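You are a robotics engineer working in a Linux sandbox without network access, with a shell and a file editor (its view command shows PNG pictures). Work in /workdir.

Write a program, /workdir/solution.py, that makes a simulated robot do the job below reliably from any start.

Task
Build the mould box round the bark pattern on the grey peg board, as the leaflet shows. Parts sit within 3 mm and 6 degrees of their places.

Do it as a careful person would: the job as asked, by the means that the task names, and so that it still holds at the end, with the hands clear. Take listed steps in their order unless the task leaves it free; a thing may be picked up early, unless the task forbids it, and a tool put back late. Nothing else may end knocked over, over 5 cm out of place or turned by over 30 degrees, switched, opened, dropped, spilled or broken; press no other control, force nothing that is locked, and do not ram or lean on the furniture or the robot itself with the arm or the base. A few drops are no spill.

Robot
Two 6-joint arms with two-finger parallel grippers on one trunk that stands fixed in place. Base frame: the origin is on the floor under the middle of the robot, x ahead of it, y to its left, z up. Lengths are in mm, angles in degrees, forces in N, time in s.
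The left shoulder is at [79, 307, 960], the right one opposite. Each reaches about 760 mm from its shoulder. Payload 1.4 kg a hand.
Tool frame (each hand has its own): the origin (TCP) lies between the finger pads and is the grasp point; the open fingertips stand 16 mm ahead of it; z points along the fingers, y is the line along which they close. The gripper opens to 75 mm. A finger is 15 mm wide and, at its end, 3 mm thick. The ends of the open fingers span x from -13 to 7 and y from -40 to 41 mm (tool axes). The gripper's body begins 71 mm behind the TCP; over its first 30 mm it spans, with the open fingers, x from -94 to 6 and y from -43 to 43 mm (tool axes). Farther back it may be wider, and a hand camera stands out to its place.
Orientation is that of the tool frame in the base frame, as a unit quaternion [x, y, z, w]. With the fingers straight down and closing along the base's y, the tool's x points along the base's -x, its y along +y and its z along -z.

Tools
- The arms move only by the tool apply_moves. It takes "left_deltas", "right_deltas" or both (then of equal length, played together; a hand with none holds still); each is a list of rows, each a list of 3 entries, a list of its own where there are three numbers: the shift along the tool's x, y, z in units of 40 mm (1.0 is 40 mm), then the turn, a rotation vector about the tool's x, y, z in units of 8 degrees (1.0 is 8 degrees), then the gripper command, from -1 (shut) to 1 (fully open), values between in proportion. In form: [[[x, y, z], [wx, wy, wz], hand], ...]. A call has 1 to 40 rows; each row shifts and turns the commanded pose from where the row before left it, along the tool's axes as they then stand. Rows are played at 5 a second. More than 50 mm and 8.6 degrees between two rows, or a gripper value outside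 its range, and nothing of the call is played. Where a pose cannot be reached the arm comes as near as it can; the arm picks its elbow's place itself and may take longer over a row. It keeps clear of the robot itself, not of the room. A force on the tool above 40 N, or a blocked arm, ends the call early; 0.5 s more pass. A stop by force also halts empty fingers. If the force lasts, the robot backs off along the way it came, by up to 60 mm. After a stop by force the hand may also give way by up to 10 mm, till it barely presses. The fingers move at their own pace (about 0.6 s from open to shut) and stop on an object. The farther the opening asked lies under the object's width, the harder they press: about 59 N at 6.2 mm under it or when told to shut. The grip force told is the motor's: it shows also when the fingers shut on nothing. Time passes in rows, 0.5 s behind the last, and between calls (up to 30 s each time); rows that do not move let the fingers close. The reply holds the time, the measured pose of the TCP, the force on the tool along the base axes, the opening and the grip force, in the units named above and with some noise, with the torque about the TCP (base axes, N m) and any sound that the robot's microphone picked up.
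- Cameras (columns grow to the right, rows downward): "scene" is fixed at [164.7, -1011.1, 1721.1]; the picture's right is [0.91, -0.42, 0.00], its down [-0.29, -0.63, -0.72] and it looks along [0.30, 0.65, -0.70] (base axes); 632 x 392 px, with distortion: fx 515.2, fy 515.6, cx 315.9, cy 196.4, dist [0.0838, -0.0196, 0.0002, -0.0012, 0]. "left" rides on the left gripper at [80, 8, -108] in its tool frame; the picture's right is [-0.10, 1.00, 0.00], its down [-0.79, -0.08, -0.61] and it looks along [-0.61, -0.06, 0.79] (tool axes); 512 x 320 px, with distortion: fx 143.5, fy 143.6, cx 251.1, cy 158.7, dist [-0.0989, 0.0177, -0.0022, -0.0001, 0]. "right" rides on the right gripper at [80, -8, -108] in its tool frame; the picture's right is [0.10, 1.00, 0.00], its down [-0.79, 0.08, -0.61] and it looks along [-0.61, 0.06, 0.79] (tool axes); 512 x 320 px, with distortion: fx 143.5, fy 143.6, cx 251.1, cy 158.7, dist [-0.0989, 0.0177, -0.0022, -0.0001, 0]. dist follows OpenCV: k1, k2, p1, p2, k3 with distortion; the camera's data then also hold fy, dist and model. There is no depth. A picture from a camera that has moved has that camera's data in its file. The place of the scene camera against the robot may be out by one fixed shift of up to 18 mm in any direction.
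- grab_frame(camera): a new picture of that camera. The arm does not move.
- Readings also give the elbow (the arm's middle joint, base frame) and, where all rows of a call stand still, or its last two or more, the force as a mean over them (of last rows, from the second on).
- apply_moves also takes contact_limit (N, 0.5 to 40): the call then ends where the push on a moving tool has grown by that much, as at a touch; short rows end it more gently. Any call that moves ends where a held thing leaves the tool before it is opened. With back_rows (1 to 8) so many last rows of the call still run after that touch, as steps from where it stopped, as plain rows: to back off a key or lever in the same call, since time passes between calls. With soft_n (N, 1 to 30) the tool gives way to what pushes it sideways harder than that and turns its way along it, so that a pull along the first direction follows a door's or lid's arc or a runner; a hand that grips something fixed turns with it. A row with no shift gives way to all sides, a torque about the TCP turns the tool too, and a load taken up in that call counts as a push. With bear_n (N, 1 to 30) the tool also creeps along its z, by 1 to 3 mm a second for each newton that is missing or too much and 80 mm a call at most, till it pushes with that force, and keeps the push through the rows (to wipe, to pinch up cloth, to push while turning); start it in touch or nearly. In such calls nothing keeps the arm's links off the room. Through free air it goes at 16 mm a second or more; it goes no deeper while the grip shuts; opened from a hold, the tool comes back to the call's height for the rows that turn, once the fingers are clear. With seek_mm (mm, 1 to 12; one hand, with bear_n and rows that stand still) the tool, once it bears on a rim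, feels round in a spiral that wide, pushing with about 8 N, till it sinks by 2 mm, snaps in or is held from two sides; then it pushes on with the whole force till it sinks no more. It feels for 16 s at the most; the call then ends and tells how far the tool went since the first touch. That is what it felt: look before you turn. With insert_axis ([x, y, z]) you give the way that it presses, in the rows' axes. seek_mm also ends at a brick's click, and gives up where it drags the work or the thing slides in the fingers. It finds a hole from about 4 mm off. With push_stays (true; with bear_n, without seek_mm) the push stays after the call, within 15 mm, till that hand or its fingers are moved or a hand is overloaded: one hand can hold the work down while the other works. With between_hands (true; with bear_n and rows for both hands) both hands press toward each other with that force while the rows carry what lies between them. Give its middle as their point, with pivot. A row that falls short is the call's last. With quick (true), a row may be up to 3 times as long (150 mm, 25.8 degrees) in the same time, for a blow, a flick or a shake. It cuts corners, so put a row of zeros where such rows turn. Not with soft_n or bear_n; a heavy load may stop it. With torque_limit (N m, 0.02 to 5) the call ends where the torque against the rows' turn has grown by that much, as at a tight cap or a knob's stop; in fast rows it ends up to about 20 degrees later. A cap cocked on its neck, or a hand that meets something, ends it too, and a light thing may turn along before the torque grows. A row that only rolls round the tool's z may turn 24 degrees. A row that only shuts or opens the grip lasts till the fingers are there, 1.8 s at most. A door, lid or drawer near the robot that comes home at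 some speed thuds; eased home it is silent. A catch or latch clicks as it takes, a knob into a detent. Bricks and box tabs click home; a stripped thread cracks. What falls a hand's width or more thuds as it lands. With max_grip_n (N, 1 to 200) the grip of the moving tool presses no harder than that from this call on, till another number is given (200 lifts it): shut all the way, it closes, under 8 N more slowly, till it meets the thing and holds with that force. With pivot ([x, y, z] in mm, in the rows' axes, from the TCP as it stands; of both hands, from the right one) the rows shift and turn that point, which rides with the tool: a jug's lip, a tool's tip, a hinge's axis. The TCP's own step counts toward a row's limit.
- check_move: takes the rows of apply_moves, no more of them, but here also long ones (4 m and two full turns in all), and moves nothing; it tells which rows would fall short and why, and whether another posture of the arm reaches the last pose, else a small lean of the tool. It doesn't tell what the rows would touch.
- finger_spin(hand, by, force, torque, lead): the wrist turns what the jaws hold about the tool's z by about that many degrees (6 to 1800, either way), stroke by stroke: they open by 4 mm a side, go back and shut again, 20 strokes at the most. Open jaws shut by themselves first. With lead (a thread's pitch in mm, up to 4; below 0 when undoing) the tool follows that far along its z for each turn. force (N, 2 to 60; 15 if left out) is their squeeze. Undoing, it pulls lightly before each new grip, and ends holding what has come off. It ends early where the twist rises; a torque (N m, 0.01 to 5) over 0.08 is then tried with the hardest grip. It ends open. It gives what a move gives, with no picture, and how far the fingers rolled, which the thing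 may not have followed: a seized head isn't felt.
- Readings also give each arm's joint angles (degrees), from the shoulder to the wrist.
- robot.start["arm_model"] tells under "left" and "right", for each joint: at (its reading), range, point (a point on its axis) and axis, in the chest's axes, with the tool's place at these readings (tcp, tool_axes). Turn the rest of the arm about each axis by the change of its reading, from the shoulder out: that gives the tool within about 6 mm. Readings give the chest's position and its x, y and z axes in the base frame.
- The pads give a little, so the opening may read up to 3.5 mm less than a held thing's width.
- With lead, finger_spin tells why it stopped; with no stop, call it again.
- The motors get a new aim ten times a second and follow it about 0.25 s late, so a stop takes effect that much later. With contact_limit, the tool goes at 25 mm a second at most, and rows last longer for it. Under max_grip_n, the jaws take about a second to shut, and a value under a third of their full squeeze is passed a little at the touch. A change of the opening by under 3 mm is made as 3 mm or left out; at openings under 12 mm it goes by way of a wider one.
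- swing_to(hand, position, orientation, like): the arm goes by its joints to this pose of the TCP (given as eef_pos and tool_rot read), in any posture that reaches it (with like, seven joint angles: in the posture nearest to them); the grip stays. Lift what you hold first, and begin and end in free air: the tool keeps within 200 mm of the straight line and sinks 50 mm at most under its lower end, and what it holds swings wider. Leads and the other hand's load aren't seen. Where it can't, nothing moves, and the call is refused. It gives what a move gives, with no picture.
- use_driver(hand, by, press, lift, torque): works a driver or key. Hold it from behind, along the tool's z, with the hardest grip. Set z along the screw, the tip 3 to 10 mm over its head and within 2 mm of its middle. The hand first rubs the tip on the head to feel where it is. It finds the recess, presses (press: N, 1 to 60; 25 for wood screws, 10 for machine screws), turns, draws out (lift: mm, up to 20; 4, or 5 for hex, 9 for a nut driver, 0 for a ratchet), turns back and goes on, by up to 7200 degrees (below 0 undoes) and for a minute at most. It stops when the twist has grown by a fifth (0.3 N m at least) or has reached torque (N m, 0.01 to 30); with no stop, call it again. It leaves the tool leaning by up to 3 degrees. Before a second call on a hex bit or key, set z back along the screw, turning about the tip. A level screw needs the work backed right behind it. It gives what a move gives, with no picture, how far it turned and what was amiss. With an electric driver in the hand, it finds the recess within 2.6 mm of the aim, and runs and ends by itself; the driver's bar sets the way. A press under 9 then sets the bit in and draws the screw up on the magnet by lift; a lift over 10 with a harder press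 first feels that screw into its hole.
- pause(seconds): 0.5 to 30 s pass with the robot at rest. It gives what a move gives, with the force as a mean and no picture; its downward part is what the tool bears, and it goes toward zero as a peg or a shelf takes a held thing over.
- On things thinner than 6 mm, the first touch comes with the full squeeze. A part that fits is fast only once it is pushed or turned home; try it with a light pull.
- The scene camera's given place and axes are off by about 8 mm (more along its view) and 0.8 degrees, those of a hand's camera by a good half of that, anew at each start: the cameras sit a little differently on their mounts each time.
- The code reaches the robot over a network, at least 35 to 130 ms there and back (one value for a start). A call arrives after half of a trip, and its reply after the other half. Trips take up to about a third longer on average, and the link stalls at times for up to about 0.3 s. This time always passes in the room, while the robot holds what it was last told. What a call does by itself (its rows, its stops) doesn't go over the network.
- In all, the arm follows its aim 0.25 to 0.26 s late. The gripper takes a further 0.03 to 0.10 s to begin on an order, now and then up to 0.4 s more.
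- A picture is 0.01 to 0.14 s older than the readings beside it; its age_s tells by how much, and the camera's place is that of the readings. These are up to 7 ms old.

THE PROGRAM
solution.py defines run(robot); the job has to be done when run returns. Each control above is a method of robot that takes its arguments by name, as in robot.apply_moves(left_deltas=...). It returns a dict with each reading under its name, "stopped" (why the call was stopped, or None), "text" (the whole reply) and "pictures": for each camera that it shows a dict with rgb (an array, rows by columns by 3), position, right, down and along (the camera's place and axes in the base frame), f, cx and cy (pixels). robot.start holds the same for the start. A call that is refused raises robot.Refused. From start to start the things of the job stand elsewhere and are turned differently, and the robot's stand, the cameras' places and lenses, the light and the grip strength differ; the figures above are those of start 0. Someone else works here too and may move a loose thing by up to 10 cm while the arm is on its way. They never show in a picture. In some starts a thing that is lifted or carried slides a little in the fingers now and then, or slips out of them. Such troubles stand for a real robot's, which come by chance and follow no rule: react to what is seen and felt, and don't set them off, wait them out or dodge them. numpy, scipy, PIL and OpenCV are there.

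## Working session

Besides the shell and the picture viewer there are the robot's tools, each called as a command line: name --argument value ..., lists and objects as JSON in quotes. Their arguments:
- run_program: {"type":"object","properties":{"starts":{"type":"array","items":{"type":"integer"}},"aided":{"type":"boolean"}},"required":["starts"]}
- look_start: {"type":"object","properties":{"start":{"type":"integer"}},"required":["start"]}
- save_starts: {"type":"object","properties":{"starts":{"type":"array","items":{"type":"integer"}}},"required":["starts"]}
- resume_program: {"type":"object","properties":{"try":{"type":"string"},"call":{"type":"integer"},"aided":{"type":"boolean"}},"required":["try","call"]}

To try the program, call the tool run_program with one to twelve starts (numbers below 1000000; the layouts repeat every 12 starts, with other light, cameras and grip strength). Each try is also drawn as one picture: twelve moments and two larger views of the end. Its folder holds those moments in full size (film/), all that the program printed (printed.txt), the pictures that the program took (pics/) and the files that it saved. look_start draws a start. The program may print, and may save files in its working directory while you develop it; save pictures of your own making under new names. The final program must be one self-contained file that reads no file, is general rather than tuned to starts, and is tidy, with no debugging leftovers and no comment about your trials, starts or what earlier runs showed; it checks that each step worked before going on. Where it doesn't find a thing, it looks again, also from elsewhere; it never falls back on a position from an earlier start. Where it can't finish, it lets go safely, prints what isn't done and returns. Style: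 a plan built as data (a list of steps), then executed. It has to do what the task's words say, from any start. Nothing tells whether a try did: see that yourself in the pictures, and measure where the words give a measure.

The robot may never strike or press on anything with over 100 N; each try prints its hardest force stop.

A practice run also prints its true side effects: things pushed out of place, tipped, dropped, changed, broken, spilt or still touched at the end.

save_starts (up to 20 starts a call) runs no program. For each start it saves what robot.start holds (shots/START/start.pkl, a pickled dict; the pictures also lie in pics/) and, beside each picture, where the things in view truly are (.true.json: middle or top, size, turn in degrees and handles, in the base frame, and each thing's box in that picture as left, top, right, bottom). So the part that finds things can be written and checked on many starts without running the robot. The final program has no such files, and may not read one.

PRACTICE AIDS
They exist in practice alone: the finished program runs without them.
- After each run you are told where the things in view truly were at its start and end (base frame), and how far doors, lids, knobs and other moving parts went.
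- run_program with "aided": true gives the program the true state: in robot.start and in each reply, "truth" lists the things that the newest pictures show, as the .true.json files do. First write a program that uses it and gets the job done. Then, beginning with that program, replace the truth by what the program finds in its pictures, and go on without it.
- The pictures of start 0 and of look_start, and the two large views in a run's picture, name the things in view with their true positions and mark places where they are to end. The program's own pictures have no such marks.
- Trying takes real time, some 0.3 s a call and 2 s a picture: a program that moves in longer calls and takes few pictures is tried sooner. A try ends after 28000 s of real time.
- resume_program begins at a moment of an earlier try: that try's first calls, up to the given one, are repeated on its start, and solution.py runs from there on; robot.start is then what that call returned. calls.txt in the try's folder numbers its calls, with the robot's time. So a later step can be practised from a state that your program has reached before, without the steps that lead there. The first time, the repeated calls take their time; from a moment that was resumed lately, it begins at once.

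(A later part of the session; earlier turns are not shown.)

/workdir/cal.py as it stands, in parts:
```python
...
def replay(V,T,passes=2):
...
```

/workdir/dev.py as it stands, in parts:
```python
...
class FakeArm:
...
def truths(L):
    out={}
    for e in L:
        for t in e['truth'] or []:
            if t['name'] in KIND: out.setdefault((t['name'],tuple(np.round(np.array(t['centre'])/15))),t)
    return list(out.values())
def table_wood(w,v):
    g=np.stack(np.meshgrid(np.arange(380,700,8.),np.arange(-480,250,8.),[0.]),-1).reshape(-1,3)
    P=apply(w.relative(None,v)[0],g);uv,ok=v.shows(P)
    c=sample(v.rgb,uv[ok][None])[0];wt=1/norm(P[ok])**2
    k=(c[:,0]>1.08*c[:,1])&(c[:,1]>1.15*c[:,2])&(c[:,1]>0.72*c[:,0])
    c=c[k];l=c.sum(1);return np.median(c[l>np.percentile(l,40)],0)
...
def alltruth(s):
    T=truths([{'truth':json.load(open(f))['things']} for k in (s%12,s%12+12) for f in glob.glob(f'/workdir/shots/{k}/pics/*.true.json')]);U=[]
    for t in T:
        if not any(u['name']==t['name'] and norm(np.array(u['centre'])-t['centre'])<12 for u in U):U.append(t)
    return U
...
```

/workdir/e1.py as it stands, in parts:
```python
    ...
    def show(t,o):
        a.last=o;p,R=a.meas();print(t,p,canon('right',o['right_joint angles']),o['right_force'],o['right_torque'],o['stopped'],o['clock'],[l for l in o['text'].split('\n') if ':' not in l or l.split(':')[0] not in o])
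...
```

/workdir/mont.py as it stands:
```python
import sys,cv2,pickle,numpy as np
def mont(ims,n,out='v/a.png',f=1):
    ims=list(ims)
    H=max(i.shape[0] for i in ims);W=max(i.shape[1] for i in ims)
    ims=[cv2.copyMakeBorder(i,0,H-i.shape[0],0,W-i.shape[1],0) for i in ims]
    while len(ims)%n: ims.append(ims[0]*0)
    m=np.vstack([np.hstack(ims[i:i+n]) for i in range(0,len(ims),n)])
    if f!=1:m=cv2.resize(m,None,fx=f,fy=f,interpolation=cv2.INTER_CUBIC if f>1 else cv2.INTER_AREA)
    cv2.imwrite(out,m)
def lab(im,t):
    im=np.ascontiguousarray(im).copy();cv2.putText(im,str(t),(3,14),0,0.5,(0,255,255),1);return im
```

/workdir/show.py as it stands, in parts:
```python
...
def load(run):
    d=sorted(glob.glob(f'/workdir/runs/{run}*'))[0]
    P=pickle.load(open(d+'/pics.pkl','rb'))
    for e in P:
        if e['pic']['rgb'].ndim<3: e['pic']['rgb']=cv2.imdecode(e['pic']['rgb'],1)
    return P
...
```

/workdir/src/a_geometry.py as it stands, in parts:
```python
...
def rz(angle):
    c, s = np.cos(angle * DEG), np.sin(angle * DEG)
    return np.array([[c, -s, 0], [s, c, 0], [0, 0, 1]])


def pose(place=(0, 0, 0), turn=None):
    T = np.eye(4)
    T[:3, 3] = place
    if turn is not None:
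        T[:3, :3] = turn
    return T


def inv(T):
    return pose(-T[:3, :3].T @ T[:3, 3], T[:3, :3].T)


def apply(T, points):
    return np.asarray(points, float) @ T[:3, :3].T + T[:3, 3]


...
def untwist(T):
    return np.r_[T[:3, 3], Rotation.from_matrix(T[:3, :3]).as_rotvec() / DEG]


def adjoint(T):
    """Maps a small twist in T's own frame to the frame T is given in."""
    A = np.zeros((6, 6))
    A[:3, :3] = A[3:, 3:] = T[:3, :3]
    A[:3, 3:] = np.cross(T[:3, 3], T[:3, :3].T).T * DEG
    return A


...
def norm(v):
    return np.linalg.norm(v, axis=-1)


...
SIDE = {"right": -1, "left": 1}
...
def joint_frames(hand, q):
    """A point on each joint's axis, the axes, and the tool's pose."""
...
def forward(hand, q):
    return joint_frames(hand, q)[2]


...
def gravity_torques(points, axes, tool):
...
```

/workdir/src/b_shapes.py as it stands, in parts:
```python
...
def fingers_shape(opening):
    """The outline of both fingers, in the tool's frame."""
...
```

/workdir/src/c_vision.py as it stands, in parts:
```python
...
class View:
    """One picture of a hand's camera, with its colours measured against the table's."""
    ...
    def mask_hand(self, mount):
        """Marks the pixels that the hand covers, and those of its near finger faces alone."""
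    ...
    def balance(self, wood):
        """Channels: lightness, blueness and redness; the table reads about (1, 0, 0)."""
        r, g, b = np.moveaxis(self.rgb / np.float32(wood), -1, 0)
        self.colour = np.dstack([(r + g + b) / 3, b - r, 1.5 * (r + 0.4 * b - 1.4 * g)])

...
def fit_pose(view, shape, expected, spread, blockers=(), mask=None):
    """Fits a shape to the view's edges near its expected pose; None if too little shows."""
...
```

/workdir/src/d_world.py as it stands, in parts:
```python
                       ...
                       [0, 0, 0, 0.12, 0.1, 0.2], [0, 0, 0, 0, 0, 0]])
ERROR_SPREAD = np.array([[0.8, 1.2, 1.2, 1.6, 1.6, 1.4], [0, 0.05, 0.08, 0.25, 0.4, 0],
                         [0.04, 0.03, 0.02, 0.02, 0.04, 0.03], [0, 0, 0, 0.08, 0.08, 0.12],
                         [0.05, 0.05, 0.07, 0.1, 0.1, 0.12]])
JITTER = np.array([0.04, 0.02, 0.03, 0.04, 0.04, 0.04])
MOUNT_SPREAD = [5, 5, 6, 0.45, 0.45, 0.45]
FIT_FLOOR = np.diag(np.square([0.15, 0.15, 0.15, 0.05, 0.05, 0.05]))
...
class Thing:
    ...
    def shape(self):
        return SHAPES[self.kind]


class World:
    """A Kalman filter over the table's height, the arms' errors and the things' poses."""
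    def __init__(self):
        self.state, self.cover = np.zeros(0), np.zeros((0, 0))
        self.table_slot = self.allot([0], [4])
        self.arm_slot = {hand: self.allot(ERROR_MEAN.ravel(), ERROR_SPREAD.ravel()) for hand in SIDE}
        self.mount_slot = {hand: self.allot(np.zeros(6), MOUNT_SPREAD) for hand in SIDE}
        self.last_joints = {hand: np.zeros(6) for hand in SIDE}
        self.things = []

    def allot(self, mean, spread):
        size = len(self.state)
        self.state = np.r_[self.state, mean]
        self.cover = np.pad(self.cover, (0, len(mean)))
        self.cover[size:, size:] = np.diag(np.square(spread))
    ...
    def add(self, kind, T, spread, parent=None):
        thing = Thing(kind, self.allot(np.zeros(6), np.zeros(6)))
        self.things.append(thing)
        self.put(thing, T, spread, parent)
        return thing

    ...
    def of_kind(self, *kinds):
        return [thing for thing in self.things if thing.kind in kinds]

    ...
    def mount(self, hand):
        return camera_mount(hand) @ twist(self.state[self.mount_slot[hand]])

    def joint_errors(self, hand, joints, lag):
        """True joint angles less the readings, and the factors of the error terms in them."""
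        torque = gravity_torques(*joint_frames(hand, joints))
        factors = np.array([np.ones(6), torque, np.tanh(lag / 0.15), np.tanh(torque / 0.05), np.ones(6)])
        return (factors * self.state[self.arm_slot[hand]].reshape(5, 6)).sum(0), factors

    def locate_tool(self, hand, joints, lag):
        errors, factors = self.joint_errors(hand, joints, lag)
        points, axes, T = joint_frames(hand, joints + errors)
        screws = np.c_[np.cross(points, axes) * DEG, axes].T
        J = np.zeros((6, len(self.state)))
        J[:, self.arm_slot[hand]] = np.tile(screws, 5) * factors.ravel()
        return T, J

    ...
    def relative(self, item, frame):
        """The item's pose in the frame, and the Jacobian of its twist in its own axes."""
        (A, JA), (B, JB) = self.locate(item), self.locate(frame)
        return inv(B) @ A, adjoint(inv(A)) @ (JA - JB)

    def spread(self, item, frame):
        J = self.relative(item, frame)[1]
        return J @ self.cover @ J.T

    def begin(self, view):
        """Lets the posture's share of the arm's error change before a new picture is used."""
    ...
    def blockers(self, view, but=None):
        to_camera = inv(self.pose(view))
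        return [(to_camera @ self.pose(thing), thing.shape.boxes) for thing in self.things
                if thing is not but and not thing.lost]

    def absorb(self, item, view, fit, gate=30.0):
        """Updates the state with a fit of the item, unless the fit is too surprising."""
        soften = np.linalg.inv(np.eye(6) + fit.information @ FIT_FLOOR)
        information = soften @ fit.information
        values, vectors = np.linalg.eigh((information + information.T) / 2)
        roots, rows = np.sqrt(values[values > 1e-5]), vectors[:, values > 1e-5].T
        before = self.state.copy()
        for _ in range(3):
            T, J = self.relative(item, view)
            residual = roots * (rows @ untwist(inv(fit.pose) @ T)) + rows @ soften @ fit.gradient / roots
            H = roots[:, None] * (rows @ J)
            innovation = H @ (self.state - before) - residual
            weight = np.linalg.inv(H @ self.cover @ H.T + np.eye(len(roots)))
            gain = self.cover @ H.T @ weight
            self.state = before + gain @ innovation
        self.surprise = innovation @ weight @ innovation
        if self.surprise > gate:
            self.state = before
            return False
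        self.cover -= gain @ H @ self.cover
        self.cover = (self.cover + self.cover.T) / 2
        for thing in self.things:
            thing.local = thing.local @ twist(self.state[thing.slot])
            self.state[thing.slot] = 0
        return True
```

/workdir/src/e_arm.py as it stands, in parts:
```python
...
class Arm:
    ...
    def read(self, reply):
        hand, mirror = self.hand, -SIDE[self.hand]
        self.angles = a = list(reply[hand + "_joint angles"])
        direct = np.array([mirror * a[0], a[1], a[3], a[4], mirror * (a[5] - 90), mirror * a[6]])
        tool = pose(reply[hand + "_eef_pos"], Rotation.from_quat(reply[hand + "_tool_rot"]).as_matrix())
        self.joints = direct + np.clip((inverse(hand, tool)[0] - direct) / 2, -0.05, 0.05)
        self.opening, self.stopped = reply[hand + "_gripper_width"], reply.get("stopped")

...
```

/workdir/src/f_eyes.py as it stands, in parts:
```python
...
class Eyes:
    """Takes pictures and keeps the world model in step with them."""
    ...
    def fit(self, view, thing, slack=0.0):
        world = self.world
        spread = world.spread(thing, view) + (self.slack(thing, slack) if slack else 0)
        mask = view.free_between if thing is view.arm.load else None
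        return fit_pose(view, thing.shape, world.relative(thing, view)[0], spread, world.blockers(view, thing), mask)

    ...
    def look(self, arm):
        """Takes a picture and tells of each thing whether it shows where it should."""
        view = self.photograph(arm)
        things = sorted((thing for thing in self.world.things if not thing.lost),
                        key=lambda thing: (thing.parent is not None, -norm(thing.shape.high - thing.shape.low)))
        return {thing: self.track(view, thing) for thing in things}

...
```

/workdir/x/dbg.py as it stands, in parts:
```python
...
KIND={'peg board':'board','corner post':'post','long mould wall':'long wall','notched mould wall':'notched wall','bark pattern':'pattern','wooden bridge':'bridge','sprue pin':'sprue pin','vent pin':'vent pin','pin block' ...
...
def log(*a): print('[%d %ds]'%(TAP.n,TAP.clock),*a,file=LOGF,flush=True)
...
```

View /workdir/v/b.png

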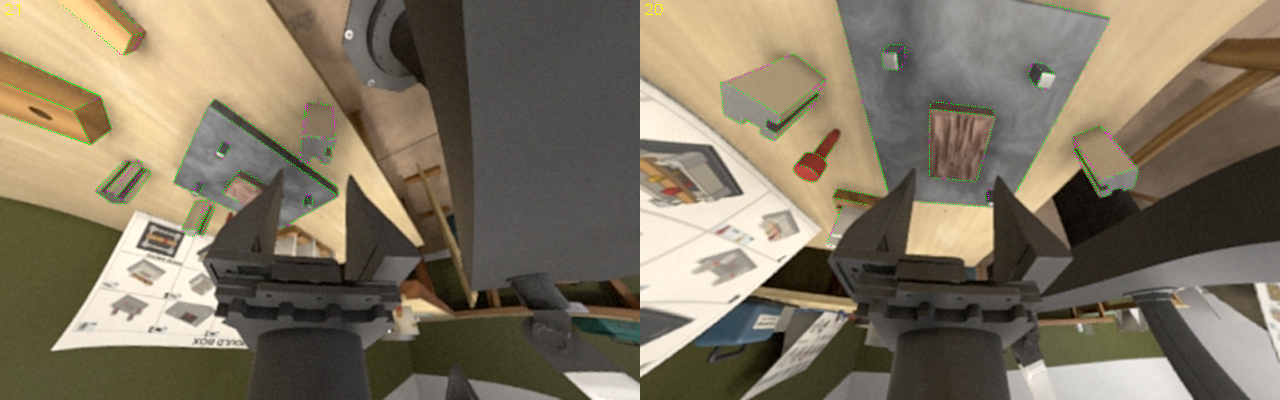

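View /workdir/v/a.png

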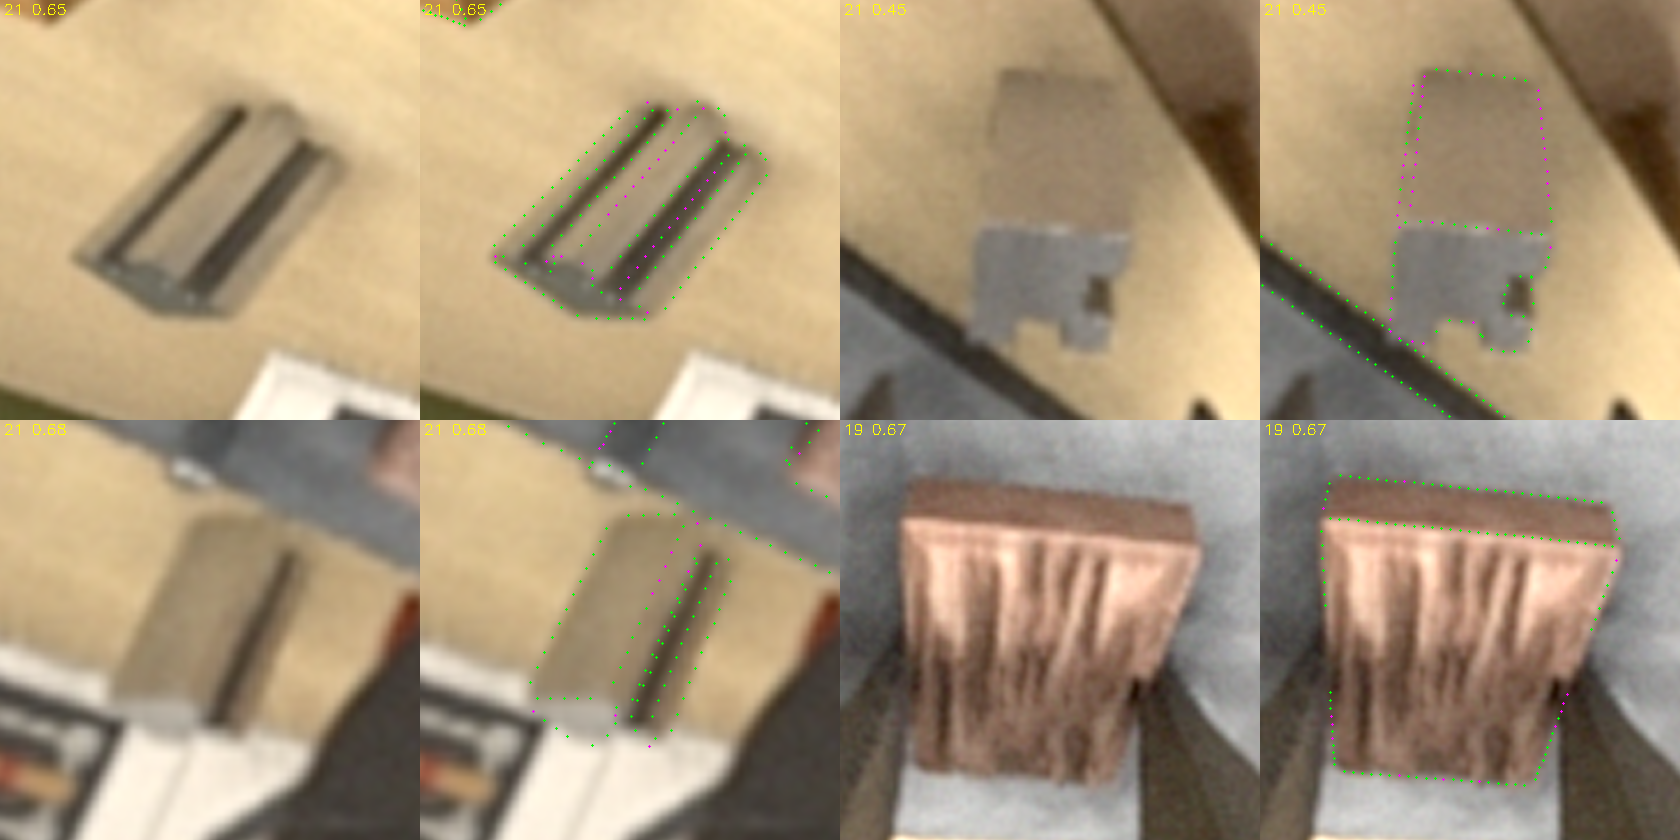

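```bash
cd /workdir && cat > rep.py <<'EOF'
from show import *
import sys
P=load(sys.argv[1]);N=int(sys.argv[2])
w=World();eyes=Eyes(w);arms={h:FakeArm(h) for h in SIDE}
for a in arms.values(): a.load=None
allt=truths([{'truth':e['truth']} for e in P[:N]])
oa=World.absorb
def ab(s,item,view,fit,**k):
    T0=s.relative(item,view)[0];r=oa(s,item,view,fit,**k)
    if isinstance(item,Thing) and s.surprise>14: print('    ',item.kind,'sup %.2f'%fit.support,'surprise %.0f'%s.surprise,'off',untwist(inv(T0)@fit.pose),'n',len(fit.points))
    return r
World.absorb=ab
for i,e in enumerate(P[:N]):
    a=arms[e['h']];a.joints,a.lag,a.opening=e['joints'],e['lag'],e['opening'];a.photograph=lambda:View(e['pic'],a)
    for t in e['truth'] or []:
        k=KIND.get(t['name']);T=pose([*t['centre'][:2],t['foot_top_z'][0]-740+w.table],rz(t['yaw']))
        if k and not any(norm(w.pose(o)[:2,3]-T[:2,3])<30 for o in w.of_kind(k)) and len(w.of_kind(k))<{'post':4,'long wall':2,'notched wall':2}.get(k,1): w.add(k,T,[1.5,1.5,.2,.1,.1,1])
    print(i,e['h']);r=eyes.look(a)
for t in allt: print(t['name'],t['centre'],t['foot_top_z'],t['yaw'],t['tilt'])
for t in w.things: print(t.kind,w.pose(t)[:3,3],untwist(t.local)[3:])
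EOF
python3 rep.py 012 16
```

```text
0 right
1 right
2 right
3 right
     post sup 0.60 surprise 47 off [-2.32 -2.08 -0.89  0.25 -0.09 -0.68] n 88
     post sup 0.69 surprise 24 off [-2.62  2.29  0.23 -0.03  0.09  0.17] n 146
     sprue pin sup 0.80 surprise 99 off [-2.13  0.28 -2.17 -0.01 -0.08  0.13] n 59
4 right
     board sup 0.78 surprise 15 off [ 3.54  0.54 -1.18  0.06 -0.56  0.01] n 226
     post sup 0.52 surprise 15 off [ 1.19  0.86  0.68 -0.08 -0.1  -0.5 ] n 42
     sprue pin sup 0.71 surprise 19 off [ 0.78 -0.61  0.37 -0.06 -0.05  1.09] n 35
5 right
     board sup 0.81 surprise 38 off [ 4.02 -1.62 -4.3  -0.28 -0.56 -0.11] n 287
     board sup 0.79 surprise 23 off [ 4.71 -2.07 -3.51 -0.18 -0.52 -0.27] n 287
     vent pin sup 0.66 surprise 16 off [ 0.24 -0.47 -0.83 -0.09  0.07 -0.09] n 38
6 right
7 right
     post sup 0.60 surprise 35 off [ 2.6   0.93 -0.04  0.03  0.    0.69] n 104
8 left
     board sup 0.74 surprise 25 off [-24.12 -26.06 -22.06  -4.85   2.8   -1.43] n 214
9 left
     board sup 0.82 surprise 17 off [ 1.18 -3.18  3.6  -0.32 -0.31 -0.2 ] n 186
     notched wall sup 0.83 surprise 14 off [0.62 0.81 0.88 0.09 0.07 0.31] n 98
10 left
     board sup 0.82 surprise 55 off [10.31  0.11  3.73  0.13 -0.73 -0.04] n 245
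     board sup 0.87 surprise 19 off [11.02  0.08  3.1  -0.16 -0.55 -0.06] n 244
     long wall sup 0.91 surprise 37 off [ 1.54 -5.86 -0.76 -0.2  -0.26 -0.49] n 100
     long wall sup 0.90 surprise 62 off [ 2.02 -6.55 -0.33 -0.33 -0.15 -0.05] n 118
     notched wall sup 0.90 surprise 47 off [ 2.63 -5.35 -0.24 -0.19 -0.33 -0.24] n 94
     notched wall sup 0.90 surprise 49 off [ 1.68 -5.35  0.48 -0.24 -0.08  0.07] n 98
11 left
     board sup 0.64 surprise 28 off [ 3.01 -1.68  3.58 -0.18 -0.17 -0.25] n 228
     long wall sup 0.49 surprise 45 off [-0.58 -2.61  0.67  0.07  0.   -0.5 ] n 124
     long wall sup 0.73 surprise 33 off [-0.44 -1.69  0.58 -0.01  0.17 -0.4 ] n 128
     notched wall sup 0.85 surprise 71 off [-0.67 -2.61  1.31  0.08  0.18 -0.05] n 94
     notched wall sup 0.86 surprise 31 off [-0.53 -1.36  0.95 -0.03  0.08 -0.13] n 92
     pattern sup 0.55 surprise 19 off [-2.11 -0.68  0.87  0.14  0.16 -0.07] n 55
12 left
     pattern sup 0.70 surprise 19 off [ 0.69 -1.93  0.21 -0.11  0.11  0.16] n 43
13 left
     long wall sup 0.86 surprise 51 off [-0.46  3.54  0.31  0.01  0.   -0.06] n 95
     notched wall sup 0.87 surprise 38 off [-0.21  3.39 -0.11  0.1  -0.02 -0.27] n 95
     pattern sup 0.69 surprise 15 off [ 0.95 -1.16 -0.29 -0.05 -0.06 -0.27] n 39
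14 right
     board sup 0.75 surprise 32 off [-3.83 -1.05 -1.97 -0.27  0.34  0.26] n 238
     rack sup 0.52 surprise 18 off [-2.78 -1.05 -0.46 -0.02  0.05  0.33] n 128
     long wall sup 0.74 surprise 17 off [-1.69  0.81  1.75  0.18 -0.02  0.11] n 53
15 right
peg board [406.0, -167.0, 762.0] [740.0, 784.0] -82.0 0
corner post [262.0, -196.0, 773.0] [740.0, 806.0] 47.0 0
corner post [405.0, -492.0, 773.0] [740.0, 806.0] 55.0 0
corner post [554.0, -187.0, 773.0] [740.0, 806.0] 57.0 0
corner post [549.0, -313.0, 773.0] [740.0, 806.0] 144.0 0
long mould wall [520.0, 146.0, 777.0] [746.0, 808.0] -4.0 0
notched mould wall [517.0, 96.0, 777.0] [746.0, 808.0] -4.0 0
long mould wall [514.0, 47.0, 777.0] [746.0, 808.0] -4.0 0
notched mould wall [511.0, -3.0, 777.0] [746.0, 808.0] -4.0 0
bark pattern [381.0, 18.0, 749.0] [740.0, 758.0] 39.0 0
wooden bridge [338.0, -438.0, 750.0] [740.0, 760.0] 85.0 0
sprue pin [537.0, -135.0, 774.0] [740.0, 808.0] 118.0 0
vent pin [501.0, -451.0, 779.0] [745.0, 813.0] -70.0 0
pin block [490.0, -423.0, 758.0] [740.0, 776.0] -70.0 0
wall rack [516.0, 72.0, 750.0] [740.0, 760.0] -94.0 0
board [ 405.75 -167.86  741.05] [  0.06   0.1  -82.04]
post [ 260.76 -196.51  741.31] [-0.02  0.04 46.75]
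post [ 403.46 -494.88  741.01] [ 0.01  0.01 54.67]
post [ 554.55 -188.81  740.99] [-0.05 -0.13 56.85]
post [ 547.94 -315.43  740.79] [ -0.11  -0.01 143.37]
long wall [523.02 145.61 747.13] [-0.02  0.05 -4.52]
notched wall [519.21  95.88 747.2 ] [-0.05  0.02 -4.39]
long wall [515.49  46.02 747.17] [-0.07 -0.02 -4.48]
notched wall [512.02  -3.73 746.95] [-0.04 -0.02 -4.29]
pattern [381.65  18.5  741.5 ] [ 0.01 -0.05 38.47]
bridge [ 336.43 -440.26  741.12] [-0.05  0.06 84.42]
sprue pin [ 537.11 -136.9   740.57] [ -0.11  -0.03 123.27]
vent pin [ 498.8  -454.06  745.73] [  0.05  -0.03 -69.9 ]
pin block [ 489.1  -425.71  741.01] [ -0.   -0.  -70.5]
rack [518.45  71.09 740.71] [ -0.09  -0.08 -94.38]
```

```bash
cd /workdir && cat >> rep.py <<'EOF'
for h in SIDE:
    print(h);print(w.state[w.arm_slot[h]].reshape(5,6));print('mount',w.state[w.mount_slot[h]])
for e in P[:N]: print(e['h'],e['joints'],e['lag'],gravity_torques(*joint_frames(e['h'],e['joints'])),e['pic']['age_s'])
EOF
python3 rep.py 012 16 | tail -32; cat cal.py | head -60
```

```text
pin block [ 489.1  -425.71  741.01] [ -0.   -0.  -70.5]
rack [518.45  71.09 740.71] [ -0.09  -0.08 -94.38]
right
[[ 0.19 -0.04 -1.32  1.63  1.4   1.24]
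 [ 0.    0.06 -0.02 -0.    0.21  0.  ]
 [-0.23 -0.04  0.02 -0.02 -0.05 -0.01]
 [ 0.    0.    0.    0.08  0.16  0.2 ]
 [-0.14  0.03  0.06  0.11  0.3  -0.05]]
mount [-2.04  5.48 -0.43  0.46  0.34 -0.11]
left
[[-1.47 -5.59  2.93 -5.82 -1.23 -1.9 ]
 [ 0.    0.17  0.27  0.39 -0.05  0.  ]
 [-0.08 -0.04 -0.01 -0.01 -0.08 -0.01]
 [ 0.    0.    0.    0.06 -0.01  0.18]
 [ 0.07 -0.03  0.02  0.12 -0.18  0.03]]
mount [-4.8   0.05  6.7   0.53  0.69 -0.12]
right [30.51 17.19 90.69 70.93 -0.04 20.52] [ 0.24  0.9  -0.99  0.1   0.42  0.2 ] [ 0.    8.31  5.67 -0.01  0.02 -0.  ] 0.025
right [ 38.    29.98  72.23  64.65 -10.48 -36.55] [ 0.32  0.68 -0.62 -0.16 -0.27 -0.38] [ 0.   10.47  6.    0.32  0.07 -0.  ] 0.029
right [22.42 37.   63.48 60.41 12.11 34.9 ] [-0.26  0.4   0.04 -0.33  0.32  0.47] [ 0.   11.53  6.15  0.47 -0.09 -0.  ] 0.021
right [-0.18 40.61 59.32 51.2  -5.92 -9.52] [-0.15  1.05 -1.1   0.2  -0.54 -0.26] [ 0.   12.2   6.38  0.71  0.04 -0.  ] 0.035
right [  8.39  17.48  90.53  71.9   -1.7  -42.57] [ 0.33 -0.82  0.72  0.16  0.52 -0.15] [ 0.    8.33  5.65 -0.03 -0.01 -0.  ] 0.036
right [-32.21  18.79  89.    71.18  -0.69 -22.7 ] [-0.39  0.17  0.19 -0.13  0.01  0.02] [ 0.    8.54  5.67 -0.01 -0.01 -0.  ] 0.021
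right [-23.17  36.64  64.75  55.85   3.6   10.04] [ 0.37  0.44 -0.16 -0.34  0.54  0.46] [ 0.   11.58  6.24  0.56 -0.03 -0.  ] 0.02
right [11.23 17.59 91.55 67.79 13.91 79.83] [ 0.28 -0.64  0.44  0.43  0.54  0.56] [ 0.    8.44  5.74  0.07 -0.09 -0.  ] 0.021
left [-32.69  21.9   84.69  72.53  -0.03 -22.75] [ 0.05  0.44 -0.77  0.05 -0.34 -0.04] [ 0.    9.    5.67 -0.02 -0.02  0.  ] 0.022
left [-37.39  35.78  65.6   73.39  12.12  47.86] [-0.19  0.65 -0.76 -0.29  0.34  0.45] [ 0.   11.02  5.8   0.11 -0.09  0.  ] 0.026
left [-24.61  42.05  58.85  56.15  -6.72 -12.11] [ 0.14  0.97 -1.12  0.07 -0.34 -0.18] [ 0.   12.23  6.25  0.56  0.05 -0.  ] 0.043
left [-6.58 39.43 60.75 60.65  2.1   3.8 ] [ 0.27 -0.69 -0.04  0.29  0.45  0.4 ] [ 0.   11.82  6.15  0.47 -0.02  0.  ] 0.034
left [-10.91  18.1   89.02  78.7    1.19  19.47] [-0.38 -0.9   0.6   0.23 -0.19  0.27] [ 0.    8.26  5.48 -0.2   0.    0.  ] 0.043
left [-20.69  26.34  79.28  75.04 -12.94 -69.88] [-0.17  0.21 -0.09 -0.38 -0.48 -0.16] [ 0.    9.62  5.66 -0.03  0.09 -0.  ] 0.019
right [44.67 38.32 81.81 43.87  0.42  4.97] [ 0.2   0.7  -0.8   0.03  0.33  0.28] [ 0.   11.38  5.84  0.38 -0.   -0.  ] 0.02
right [44.79 42.37 87.35 34.15 -0.02  4.71] [ 0.36  0.8   0.64 -0.5  -0.4  -0.17] [ 0.   11.53  5.5   0.39  0.   -0.  ] 0.047
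from dev import *
def s_board(foot=4,slab=22,peg=10,top=44,px=70,py=50,L=210,W=170,ax=20,ay=0,bx=-20,by=0,pd=5,ph=30):
    edges,boxes=prism(rect(L,W),foot,slab,(1,1,0.5)),[box(L,W,foot,slab)]
    for x,y in PEGS:
        x,y=np.sign(x)*px,np.sign(y)*py
        edges+=prism(rect(peg,peg,x,y),slab,top,(0.4,0.6,0.3));boxes.append(box(peg,peg,slab,top,x,y))
    for x,y in((ax,ay),(bx,by)): edges+=prism(circle(pd,x,y,8),slab,ph,(0.2,0.2,0.1),smooth=True);boxes.append(box(pd*.8,pd*.8,slab,ph,x,y))
    return Shape(edges,boxes)
def s_post(g=5.25,b=7.5,c=13,h=15,H=66):
    o=[(-c,-h),(h,-h),(h,-g),(b,-g),(b,g),(h,g),(h,h),(g,h),(g,b),(-g,b),(-g,h),(-h,h),(-h,-c)]
    return Shape(prism(o,0,H,(1,0.6,0.4)),post_shape(g,b).boxes)
def s_long(L=122,t=9,H=62): return Shape(prism(rect(L,t),0,H,(1,1,0.5)),[box(L,t,0,H)])
def s_notched(n=12.5,z=52,L=41,t=4.5,H=62):
    o=[(-L,0),(L,0),(L,H),(n,H),(n,z),(-n,z),(-n,H),(-L,H)]
    return Shape(prism(o,-t,t,frame=pose(turn=rx(90))),notched_wall_shape(n,z).boxes)
def s_bridge(sprue=-22,vent=24,wide=13,narrow=7.5,lug=5,L=164,W=24,H=20,ring=21):
    return Shape(prism(rect(L,W),lug,H,(1,1,0.6))+drawn(circle(wide,sprue),H,1.5)+drawn(circle(narrow,vent),H,1.5)+drawn(circle(ring,sprue),H,1),[box(L,W,lug,H)])
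def s_pin(head,shaft,neck,H,taper):
    return Shape(prism(circle(head),neck,H,smooth=True)+prism(circle(shaft),taper,neck,(0,1,0),smooth=True),[box(head*.85,head*.85,neck,H),box(shaft*.85,shaft*.85,0,neck+1)])
def s_sprue(head=22,shaft=11.5,neck=51,H=68): return s_pin(head,shaft,neck,H,14)
def s_vent(head=14,shaft=6,neck=51,H=68): return s_pin(head,shaft,neck,H,6)
def s_pattern(L=76,W=52,H=13): return plain_shape(L,W,H)
def s_rack(L=194,W=110,H=20): return plain_shape(L,W,H)
def s_block(L=120,W=50,H=36): return plain_shape(L,W,H)
F={'board':s_board,'post':s_post,'long wall':s_long,'notched wall':s_notched,'bridge':s_bridge,'sprue pin':s_sprue,'vent pin':s_vent,'pattern':s_pattern,'rack':s_rack,'pin block':s_block}
TH={k:np.array(f.__defaults__,float) for k,f in F.items()}
def load(path):
    L=pickle.load(open(path,'rb'));out=[]
    for e in L:
        a=FakeArm(e['h'])
        if 'read' in e: a.set(e['read'],e['cmd'])
        else: a.joints,a.lag,a.opening=e['joints'],e['lag'],e['opening']
        out.append((a,e['pic']))
    return L,out
def replay(V,T,passes=2):
    w=World();tr={}
    for t in T: tr[w.add(KIND[t['name']],truth_pose(t),[.5,.5,.05,.05,.05,.5])]=t
    fits=[];n={h:0 for h in SIDE}
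    for p in range(passes):
      for a,pic in V:
        h=a.hand;v=View(pic,a);w.begin(v);v.mask_hand(w.mount(h));v.balance(table_wood(w,v));n[h]+=1
        if n[h]<4:
            f=fit_pose(v,fingers_shape(a.opening),w.relative(a,v)[0],w.spread(a,v),mask=np.ones_like(v.free));w.absorb(a,v,f,1e9);v.mask_hand(w.mount(h))
        got=[]
        for th in sorted(w.things,key=lambda t:-np.prod(t.shape.high-t.shape.low)):
            T=w.relative(th,v)[0]
            if norm(apply(T,th.shape.middle))>330 or not v.shows(apply(T,th.shape.middle))[1] and th.kind!='board':continue
            f=fit_pose(v,th.shape,T,w.spread(th,v),w.blockers(v,th))
            if f is not None and f.support>0.45 and w.absorb(th,v,f,60): got.append((th,f))
        if p==passes-1: fits+=[(th.kind,v,f,w.relative(th,v)[0],w.spread(th,v)) for th,f in got]
    return w,fits,tr
if __name__=='__main__':
  D=[]
  for p in('007_start3','007_start19','010_start0','011_start1','011_start4','011_start9','006_start10'):
    L,V=load(f'runs/{p}/log.pkl');T=truths(L)
    if not T:
        T=truths([{'truth':json.load(open(f))['things']} for f in glob.glob('shots/10/pics/*.true.json')])
    D.append((p,V[::3] if len(V)>50 else V,T))
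  for it in range(3):
    for k in F: SHAPES[k]=F[k](*TH[k])
```

```bash
cd /workdir && cat > cal2.py <<'EOF'
from cal import *
import dev,show,cal
D=[]
for p in('007_start3','007_start19','010_start0','011_start1','011_start4','011_start9','006_start10'):
    L,V=load(f'runs/{p}/log.pkl');T=alltruth(int(p.split('start')[1]))
    D.append((p,V[::3] if len(V)>50 else V,T))
P=show.load('012')[:16];V=[]
for e in P:
    a=FakeArm(e['h']);a.joints,a.lag,a.opening=e['joints'],e['lag'],e['opening'];V.append((a,e['pic']))
D.append(('012',V,alltruth(10)))
ERROR_SPREAD[0]=[2,4,4,4,4,4]
for p,V,T in D:
    w,fits,tr=replay(V,T,2)
    for h in SIDE:
        vs=[a for a,_ in V if a.hand==h]
        if not vs: continue
        S=w.state[w.arm_slot[h]].reshape(5,6);e=np.array([untwist(inv(forward(h,a.joints))@w.pose(a)) for a in vs])
        print(p,h[0],len(vs),'tot',np.mean([w.joint_errors(h,a.joints,a.lag)[0] for a in vs],0),'sag',S[1,1:5],'tool err',e.mean(0),'sd',e.std(0).round(1))
EOF
python3 cal2.py
```

```text
007_start3 r 17 tot [-0.05  2.22 -2.03  2.45  1.37 -2.68] sag [-0.12  0.15  0.3  -0.86] tool err [ 2.01 -4.43  6.3   0.84  1.1  -2.65] sd [5.1 2.5 1.4 1.6 2.  0.6]
007_start3 l 17 tot [-0.43  0.67  0.16  0.12 -2.1   0.5 ] sag [-0.01  0.17  0.06  0.03] tool err [ 4.38  2.6   4.87 -1.28  0.74  0.82] sd [2.9 2.  1.3 0.5 1.5 0.3]
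007_start19 r 17 tot [-0.43 -0.44  0.52 -0.04 -1.04 -0.77] sag [0.07 0.05 0.34 0.55] tool err [ 1.22 -0.65 -0.97 -0.71  0.03 -0.4 ] sd [0.7 1.2 1.2 0.2 0.6 0.1]
007_start19 l 17 tot [ 0.54 -1.06  1.09 -0.81  1.   -1.09] sag [0.09 0.1  0.21 0.47] tool err [-0.45 -0.11 -3.04  0.37 -0.77 -1.44] sd [1.1 1.  1.  0.7 0.5 0.4]
010_start0 r 8 tot [ 0.46 -1.69  2.03 -1.98  1.12  0.21] sag [0.11 0.15 0.26 0.2 ] tool err [-0.59  0.24 -2.11  0.73 -1.31 -0.14] sd [0.7 1.1 0.9 1.2 0.5 0.2]
010_start0 l 6 tot [-0.2   0.51 -0.85  0.62 -1.17 -1.61] sag [-0.01  0.08  0.14  0.07] tool err [-0.83  0.03 -0.23 -0.92  0.1  -1.41] sd [1.5 1.3 0.6 0.2 0.6 0.1]
011_start1 r 8 tot [-0.4  -0.02 -0.59  0.56 -0.07  3.85] sag [ 0.05  0.09 -0.1   0.15] tool err [-0.78  0.85 -2.44  0.07 -0.02  4.22] sd [1.5 0.9 0.6 0.1 0.2 0.1]
011_start1 l 6 tot [ 0.02 -0.02 -0.54  0.02  0.78 -1.04] sag [0.03 0.09 0.09 0.23] tool err [-1.97 -2.85 -2.18  0.67 -0.33 -1.07] sd [1.4 1.4 0.5 0.3 0.6 0.1]
011_start4 r 8 tot [ 0.6   0.49 -0.48  0.12  1.68  0.22] sag [ 0.04  0.09 -0.04  0.07] tool err [-0.66 -0.19  1.08  1.21  0.03 -0.36] sd [1.2 1.7 1.  0.4 0.9 0.1]
011_start4 l 6 tot [-1.13 -2.49  4.19 -4.25 -2.63 -0.86] sag [0.15 0.19 0.42 0.04] tool err [-0.18 -1.06  1.84 -1.57 -2.28  0.06] sd [0.5 2.2 1.9 1.8 1.2 0.3]
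011_start9 r 8 tot [ 0.07  0.14  0.38 -0.29  1.12  4.57] sag [ 0.01  0.07  0.15 -0.  ] tool err [0.77 1.29 2.5  0.92 0.12 4.49] sd [1.9 0.9 0.5 0.2 0.6 0.1]
011_start9 l 6 tot [ 0.13 -0.1   0.94 -1.41  0.35  3.37] sag [0.06 0.1  0.08 0.12] tool err [-0.6   2.08  3.69  0.32 -0.41  3.22] sd [1.3 1.5 0.4 0.3 0.3 0.2]
006_start10 r 17 tot [ 0.35  0.2  -0.46  0.99  0.8   1.01] sag [ 0.   -0.    0.2  -0.09] tool err [ 1.77  1.16 -0.45  0.67  0.66  0.7 ] sd [0.6 1.1 0.5 0.2 0.2 0.1]
006_start10 l 5 tot [-1.94 -2.95  4.   -5.45 -1.71 -2.8 ] sag [0.16 0.21 0.11 0.21] tool err [ -8.52 -14.81  -6.39  -0.19  -4.49  -1.28] sd [2.4 1.8 1.8 0.7 0.4 0.4]
012 r 10 tot [ 0.16  1.19 -0.88  0.79  1.71  1.04] sag [0.03 0.   0.07 0.22] tool err [ 1.34 -2.52  3.93  1.47  0.87  0.85] sd [2.5 1.4 1.4 0.4 0.9 0.2]
012 l 6 tot [ -0.48   1.67  -0.53   6.2  -14.42  -0.23] sag [0.04 0.12 0.25 0.26] tool err [ 17.72  32.13  -1.58 -11.97   4.91   1.24] sd [24.1 11.9  6.2  3.9  8.6  1. ]
```

```bash
cd /workdir && python3 - <<'EOF'
import re
s=open('src/d_world.py').read()
s=s.replace("""ERROR_SPREAD = np.array([[0.8, 1.2, 1.2, 1.6, 1.6, 1.4],""","""ERROR_SPREAD = np.array([[1.2, 2.6, 3.0, 3.5, 2.4, 2.4],""")
s=s.replace("""        self.last_joints = {hand: np.zeros(6) for hand in SIDE}
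        self.things = []
""","""        self.last_joints = {hand: np.zeros(6) for hand in SIDE}
        self.things = []
        for hand in SIDE:
            T, J = self.locate_tool(hand, USUAL_JOINTS, np.zeros(6))
            H = (adjoint(inv(T)) @ J)[:3]
            self.cover -= self.cover @ H.T @ np.linalg.solve(H @ self.cover @ H.T + TIP_SPREAD ** 2 * np.eye(3), H @ self.cover)
""")
s=s.replace("""MOUNT_SPREAD =""","""# The errors turn the hand by degrees, but largely cancel at the fingertips.
USUAL_JOINTS, TIP_SPREAD = np.array([0.0, 40, 85, 45, 0, 0]), 7.0
MOUNT_SPREAD =""")
s=s.replace("""        self.surprise = innovation @ weight @ innovation
""","""        self.surprise = innovation @ weight @ innovation
        self.logdet = -np.linalg.slogdet(weight)[1]
""")
open('src/d_world.py','w').write(s)
EOF
cat > cal2.py <<'EOF'
from cal import *
import show
D=[]
for p in('007_start3','007_start19','010_start0','011_start1','011_start4','011_start9','006_start10'):
    L,V=load(f'runs/{p}/log.pkl');T=alltruth(int(p.split('start')[1]))
    D.append((p,V[::3] if len(V)>50 else V,T))
P=show.load('012')[:16];V=[]
for e in P:
    a=FakeArm(e['h']);a.joints,a.lag,a.opening=e['joints'],e['lag'],e['opening'];V.append((a,e['pic']))
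D.append(('012',V,alltruth(10)))
OUT=[]
for p,V,T in D:
    w,fits,tr=replay(V,T,2);rec=[]
    for h in SIDE:
        vs=[a for a,_ in V if a.hand==h]
        if not vs: continue
        S=w.state[w.arm_slot[h]].reshape(5,6);e=np.array([untwist(inv(forward(h,a.joints))@w.pose(a)) for a in vs])
        print(p,h[0],len(vs),'tot',np.mean([w.joint_errors(h,a.joints,a.lag)[0] for a in vs],0),'sag',S[1,1:5],'tool err',e.mean(0),'sd',e.std(0).round(1))
    for a,pic in V:
        h=a.hand;v=View(pic,a);w.begin(v);v.mask_hand(w.mount(h));v.balance(table_wood(w,v));got=[]
        f=fit_pose(v,fingers_shape(a.opening),w.relative(a,v)[0],w.spread(a,v)+np.eye(6)*.01,mask=np.ones_like(v.free));got.append((-1,f.pose,f.information,f.gradient))
        for th in sorted(w.things,key=lambda t:-np.prod(t.shape.high-t.shape.low)):
            T_=w.relative(th,v)[0]
            if norm(apply(T_,th.shape.middle))>400+norm(th.shape.middle-th.shape.low):continue
            f=fit_pose(v,th.shape,T_,w.spread(th,v)+np.diag([1,1,.3,.02,.02,.1]),w.blockers(v,th))
            if f is not None and f.support>0.52 and len(f.points)>25: w.absorb(th,v,f,60);got.append((w.things.index(th),f.pose,f.information,f.gradient))
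        rec.append((h,a.joints,a.lag,got))
    OUT.append((p,T,rec))
pickle.dump(OUT,open('hyper.pkl','wb'))
EOF
python3 cal2.py
```

```text
007_start3 r 17 tot [-0.04  2.21 -2.03  2.45  1.37 -2.67] sag [-0.12  0.15  0.3  -0.86] tool err [ 2.   -4.43  6.27  0.84  1.1  -2.64] sd [5.1 2.5 1.4 1.6 2.  0.6]
007_start3 l 17 tot [-0.43  0.66  0.16  0.12 -2.1   0.5 ] sag [-0.01  0.17  0.07  0.04] tool err [ 4.38  2.58  4.85 -1.28  0.74  0.82] sd [2.9 2.  1.3 0.5 1.5 0.3]
007_start19 r 17 tot [-0.43 -0.43  0.53 -0.07 -1.04 -0.78] sag [0.06 0.05 0.33 0.54] tool err [ 1.26 -0.65 -0.82 -0.71  0.03 -0.4 ] sd [0.7 1.1 1.2 0.2 0.6 0.1]
007_start19 l 17 tot [ 0.54 -1.04  1.1  -0.83  1.   -1.07] sag [0.09 0.11 0.2  0.46] tool err [-0.43 -0.1  -2.9   0.37 -0.77 -1.42] sd [1.1 1.  1.  0.7 0.5 0.4]
010_start0 r 8 tot [ 0.47 -1.69  2.52 -2.5   1.13  0.24] sag [0.11 0.15 0.3  0.21] tool err [-0.12  0.26  0.03  0.74 -1.32 -0.12] sd [0.5 1.1 1.  1.2 0.5 0.2]
010_start0 l 6 tot [-0.19  0.46 -0.29  0.07 -1.15 -1.58] sag [-0.    0.08  0.15  0.08] tool err [-0.24  0.08  1.87 -0.9   0.08 -1.4 ] sd [1.7 1.2 0.5 0.2 0.6 0.1]
011_start1 r 8 tot [-0.39  0.02  0.19 -0.25 -0.06  3.85] sag [ 0.05  0.1  -0.04  0.14] tool err [-0.02  0.87  1.09  0.07 -0.01  4.22] sd [1.5 0.9 0.5 0.1 0.2 0.1]
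011_start1 l 6 tot [ 0.13  0.11  0.18 -0.77  0.92 -0.98] sag [0.01 0.09 0.18 0.21] tool err [-1.28 -2.56  1.7   0.76 -0.27 -1.12] sd [1.7 1.6 0.3 0.3 0.6 0.1]
011_start4 r 8 tot [ 0.77  0.03  0.41 -0.59  1.91  0.36] sag [0.04 0.09 0.02 0.1 ] tool err [ 0.02  0.27  1.82  1.35 -0.2  -0.37] sd [1.1 1.6 0.7 0.6 1.  0.1]
011_start4 l 6 tot [-1.08 -2.43  4.16 -4.25 -2.55 -0.83] sag [0.15 0.19 0.42 0.05] tool err [-0.16 -0.96  2.15 -1.53 -2.24  0.06] sd [0.5 2.2 1.9 1.8 1.2 0.3]
011_start9 r 8 tot [ 0.07  0.16  0.55 -0.47  1.12  4.55] sag [ 0.01  0.07  0.16 -0.01] tool err [0.93 1.28 3.35 0.92 0.12 4.47] sd [1.9 0.9 0.5 0.2 0.6 0.1]
011_start9 l 6 tot [ 0.09 -0.2   1.36 -1.8   0.31  3.31] sag [0.05 0.1  0.12 0.11] tool err [-0.26  1.97  4.73  0.3  -0.48  3.2 ] sd [1.4 1.5 0.3 0.3 0.3 0.2]
006_start10 r 17 tot [ 0.34  0.23 -0.47  0.98  0.78  0.98] sag [-0.    0.    0.2  -0.09] tool err [ 1.85  1.14 -0.28  0.66  0.68  0.67] sd [0.6 1.1 0.5 0.2 0.2 0.1]
006_start10 l 5 tot [-1.93 -2.93  3.99 -5.47 -1.69 -2.77] sag [0.15 0.21 0.1  0.22] tool err [ -8.49 -14.75  -6.24  -0.18  -4.48  -1.26] sd [2.4 1.8 1.8 0.8 0.4 0.4]
012 r 10 tot [ 0.21  0.69 -0.79  1.05  1.83  1.08] sag [ 0.03 -0.06  0.07  0.05] tool err [ 1.44 -2.45  0.93  1.55  0.72  0.84] sd [2.4 1.3 1.1 0.4 1.  0.2]
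012 l 6 tot [ 3.17 -4.32  4.12 -0.58 -1.31  1.51] sag [ 0.01  0.1  -0.11  0.38] tool err [  7.99  22.26 -11.06  -1.58  -0.61  -1.58] sd [14.9  8.8  6.3  0.8  0.6  0.2]
```

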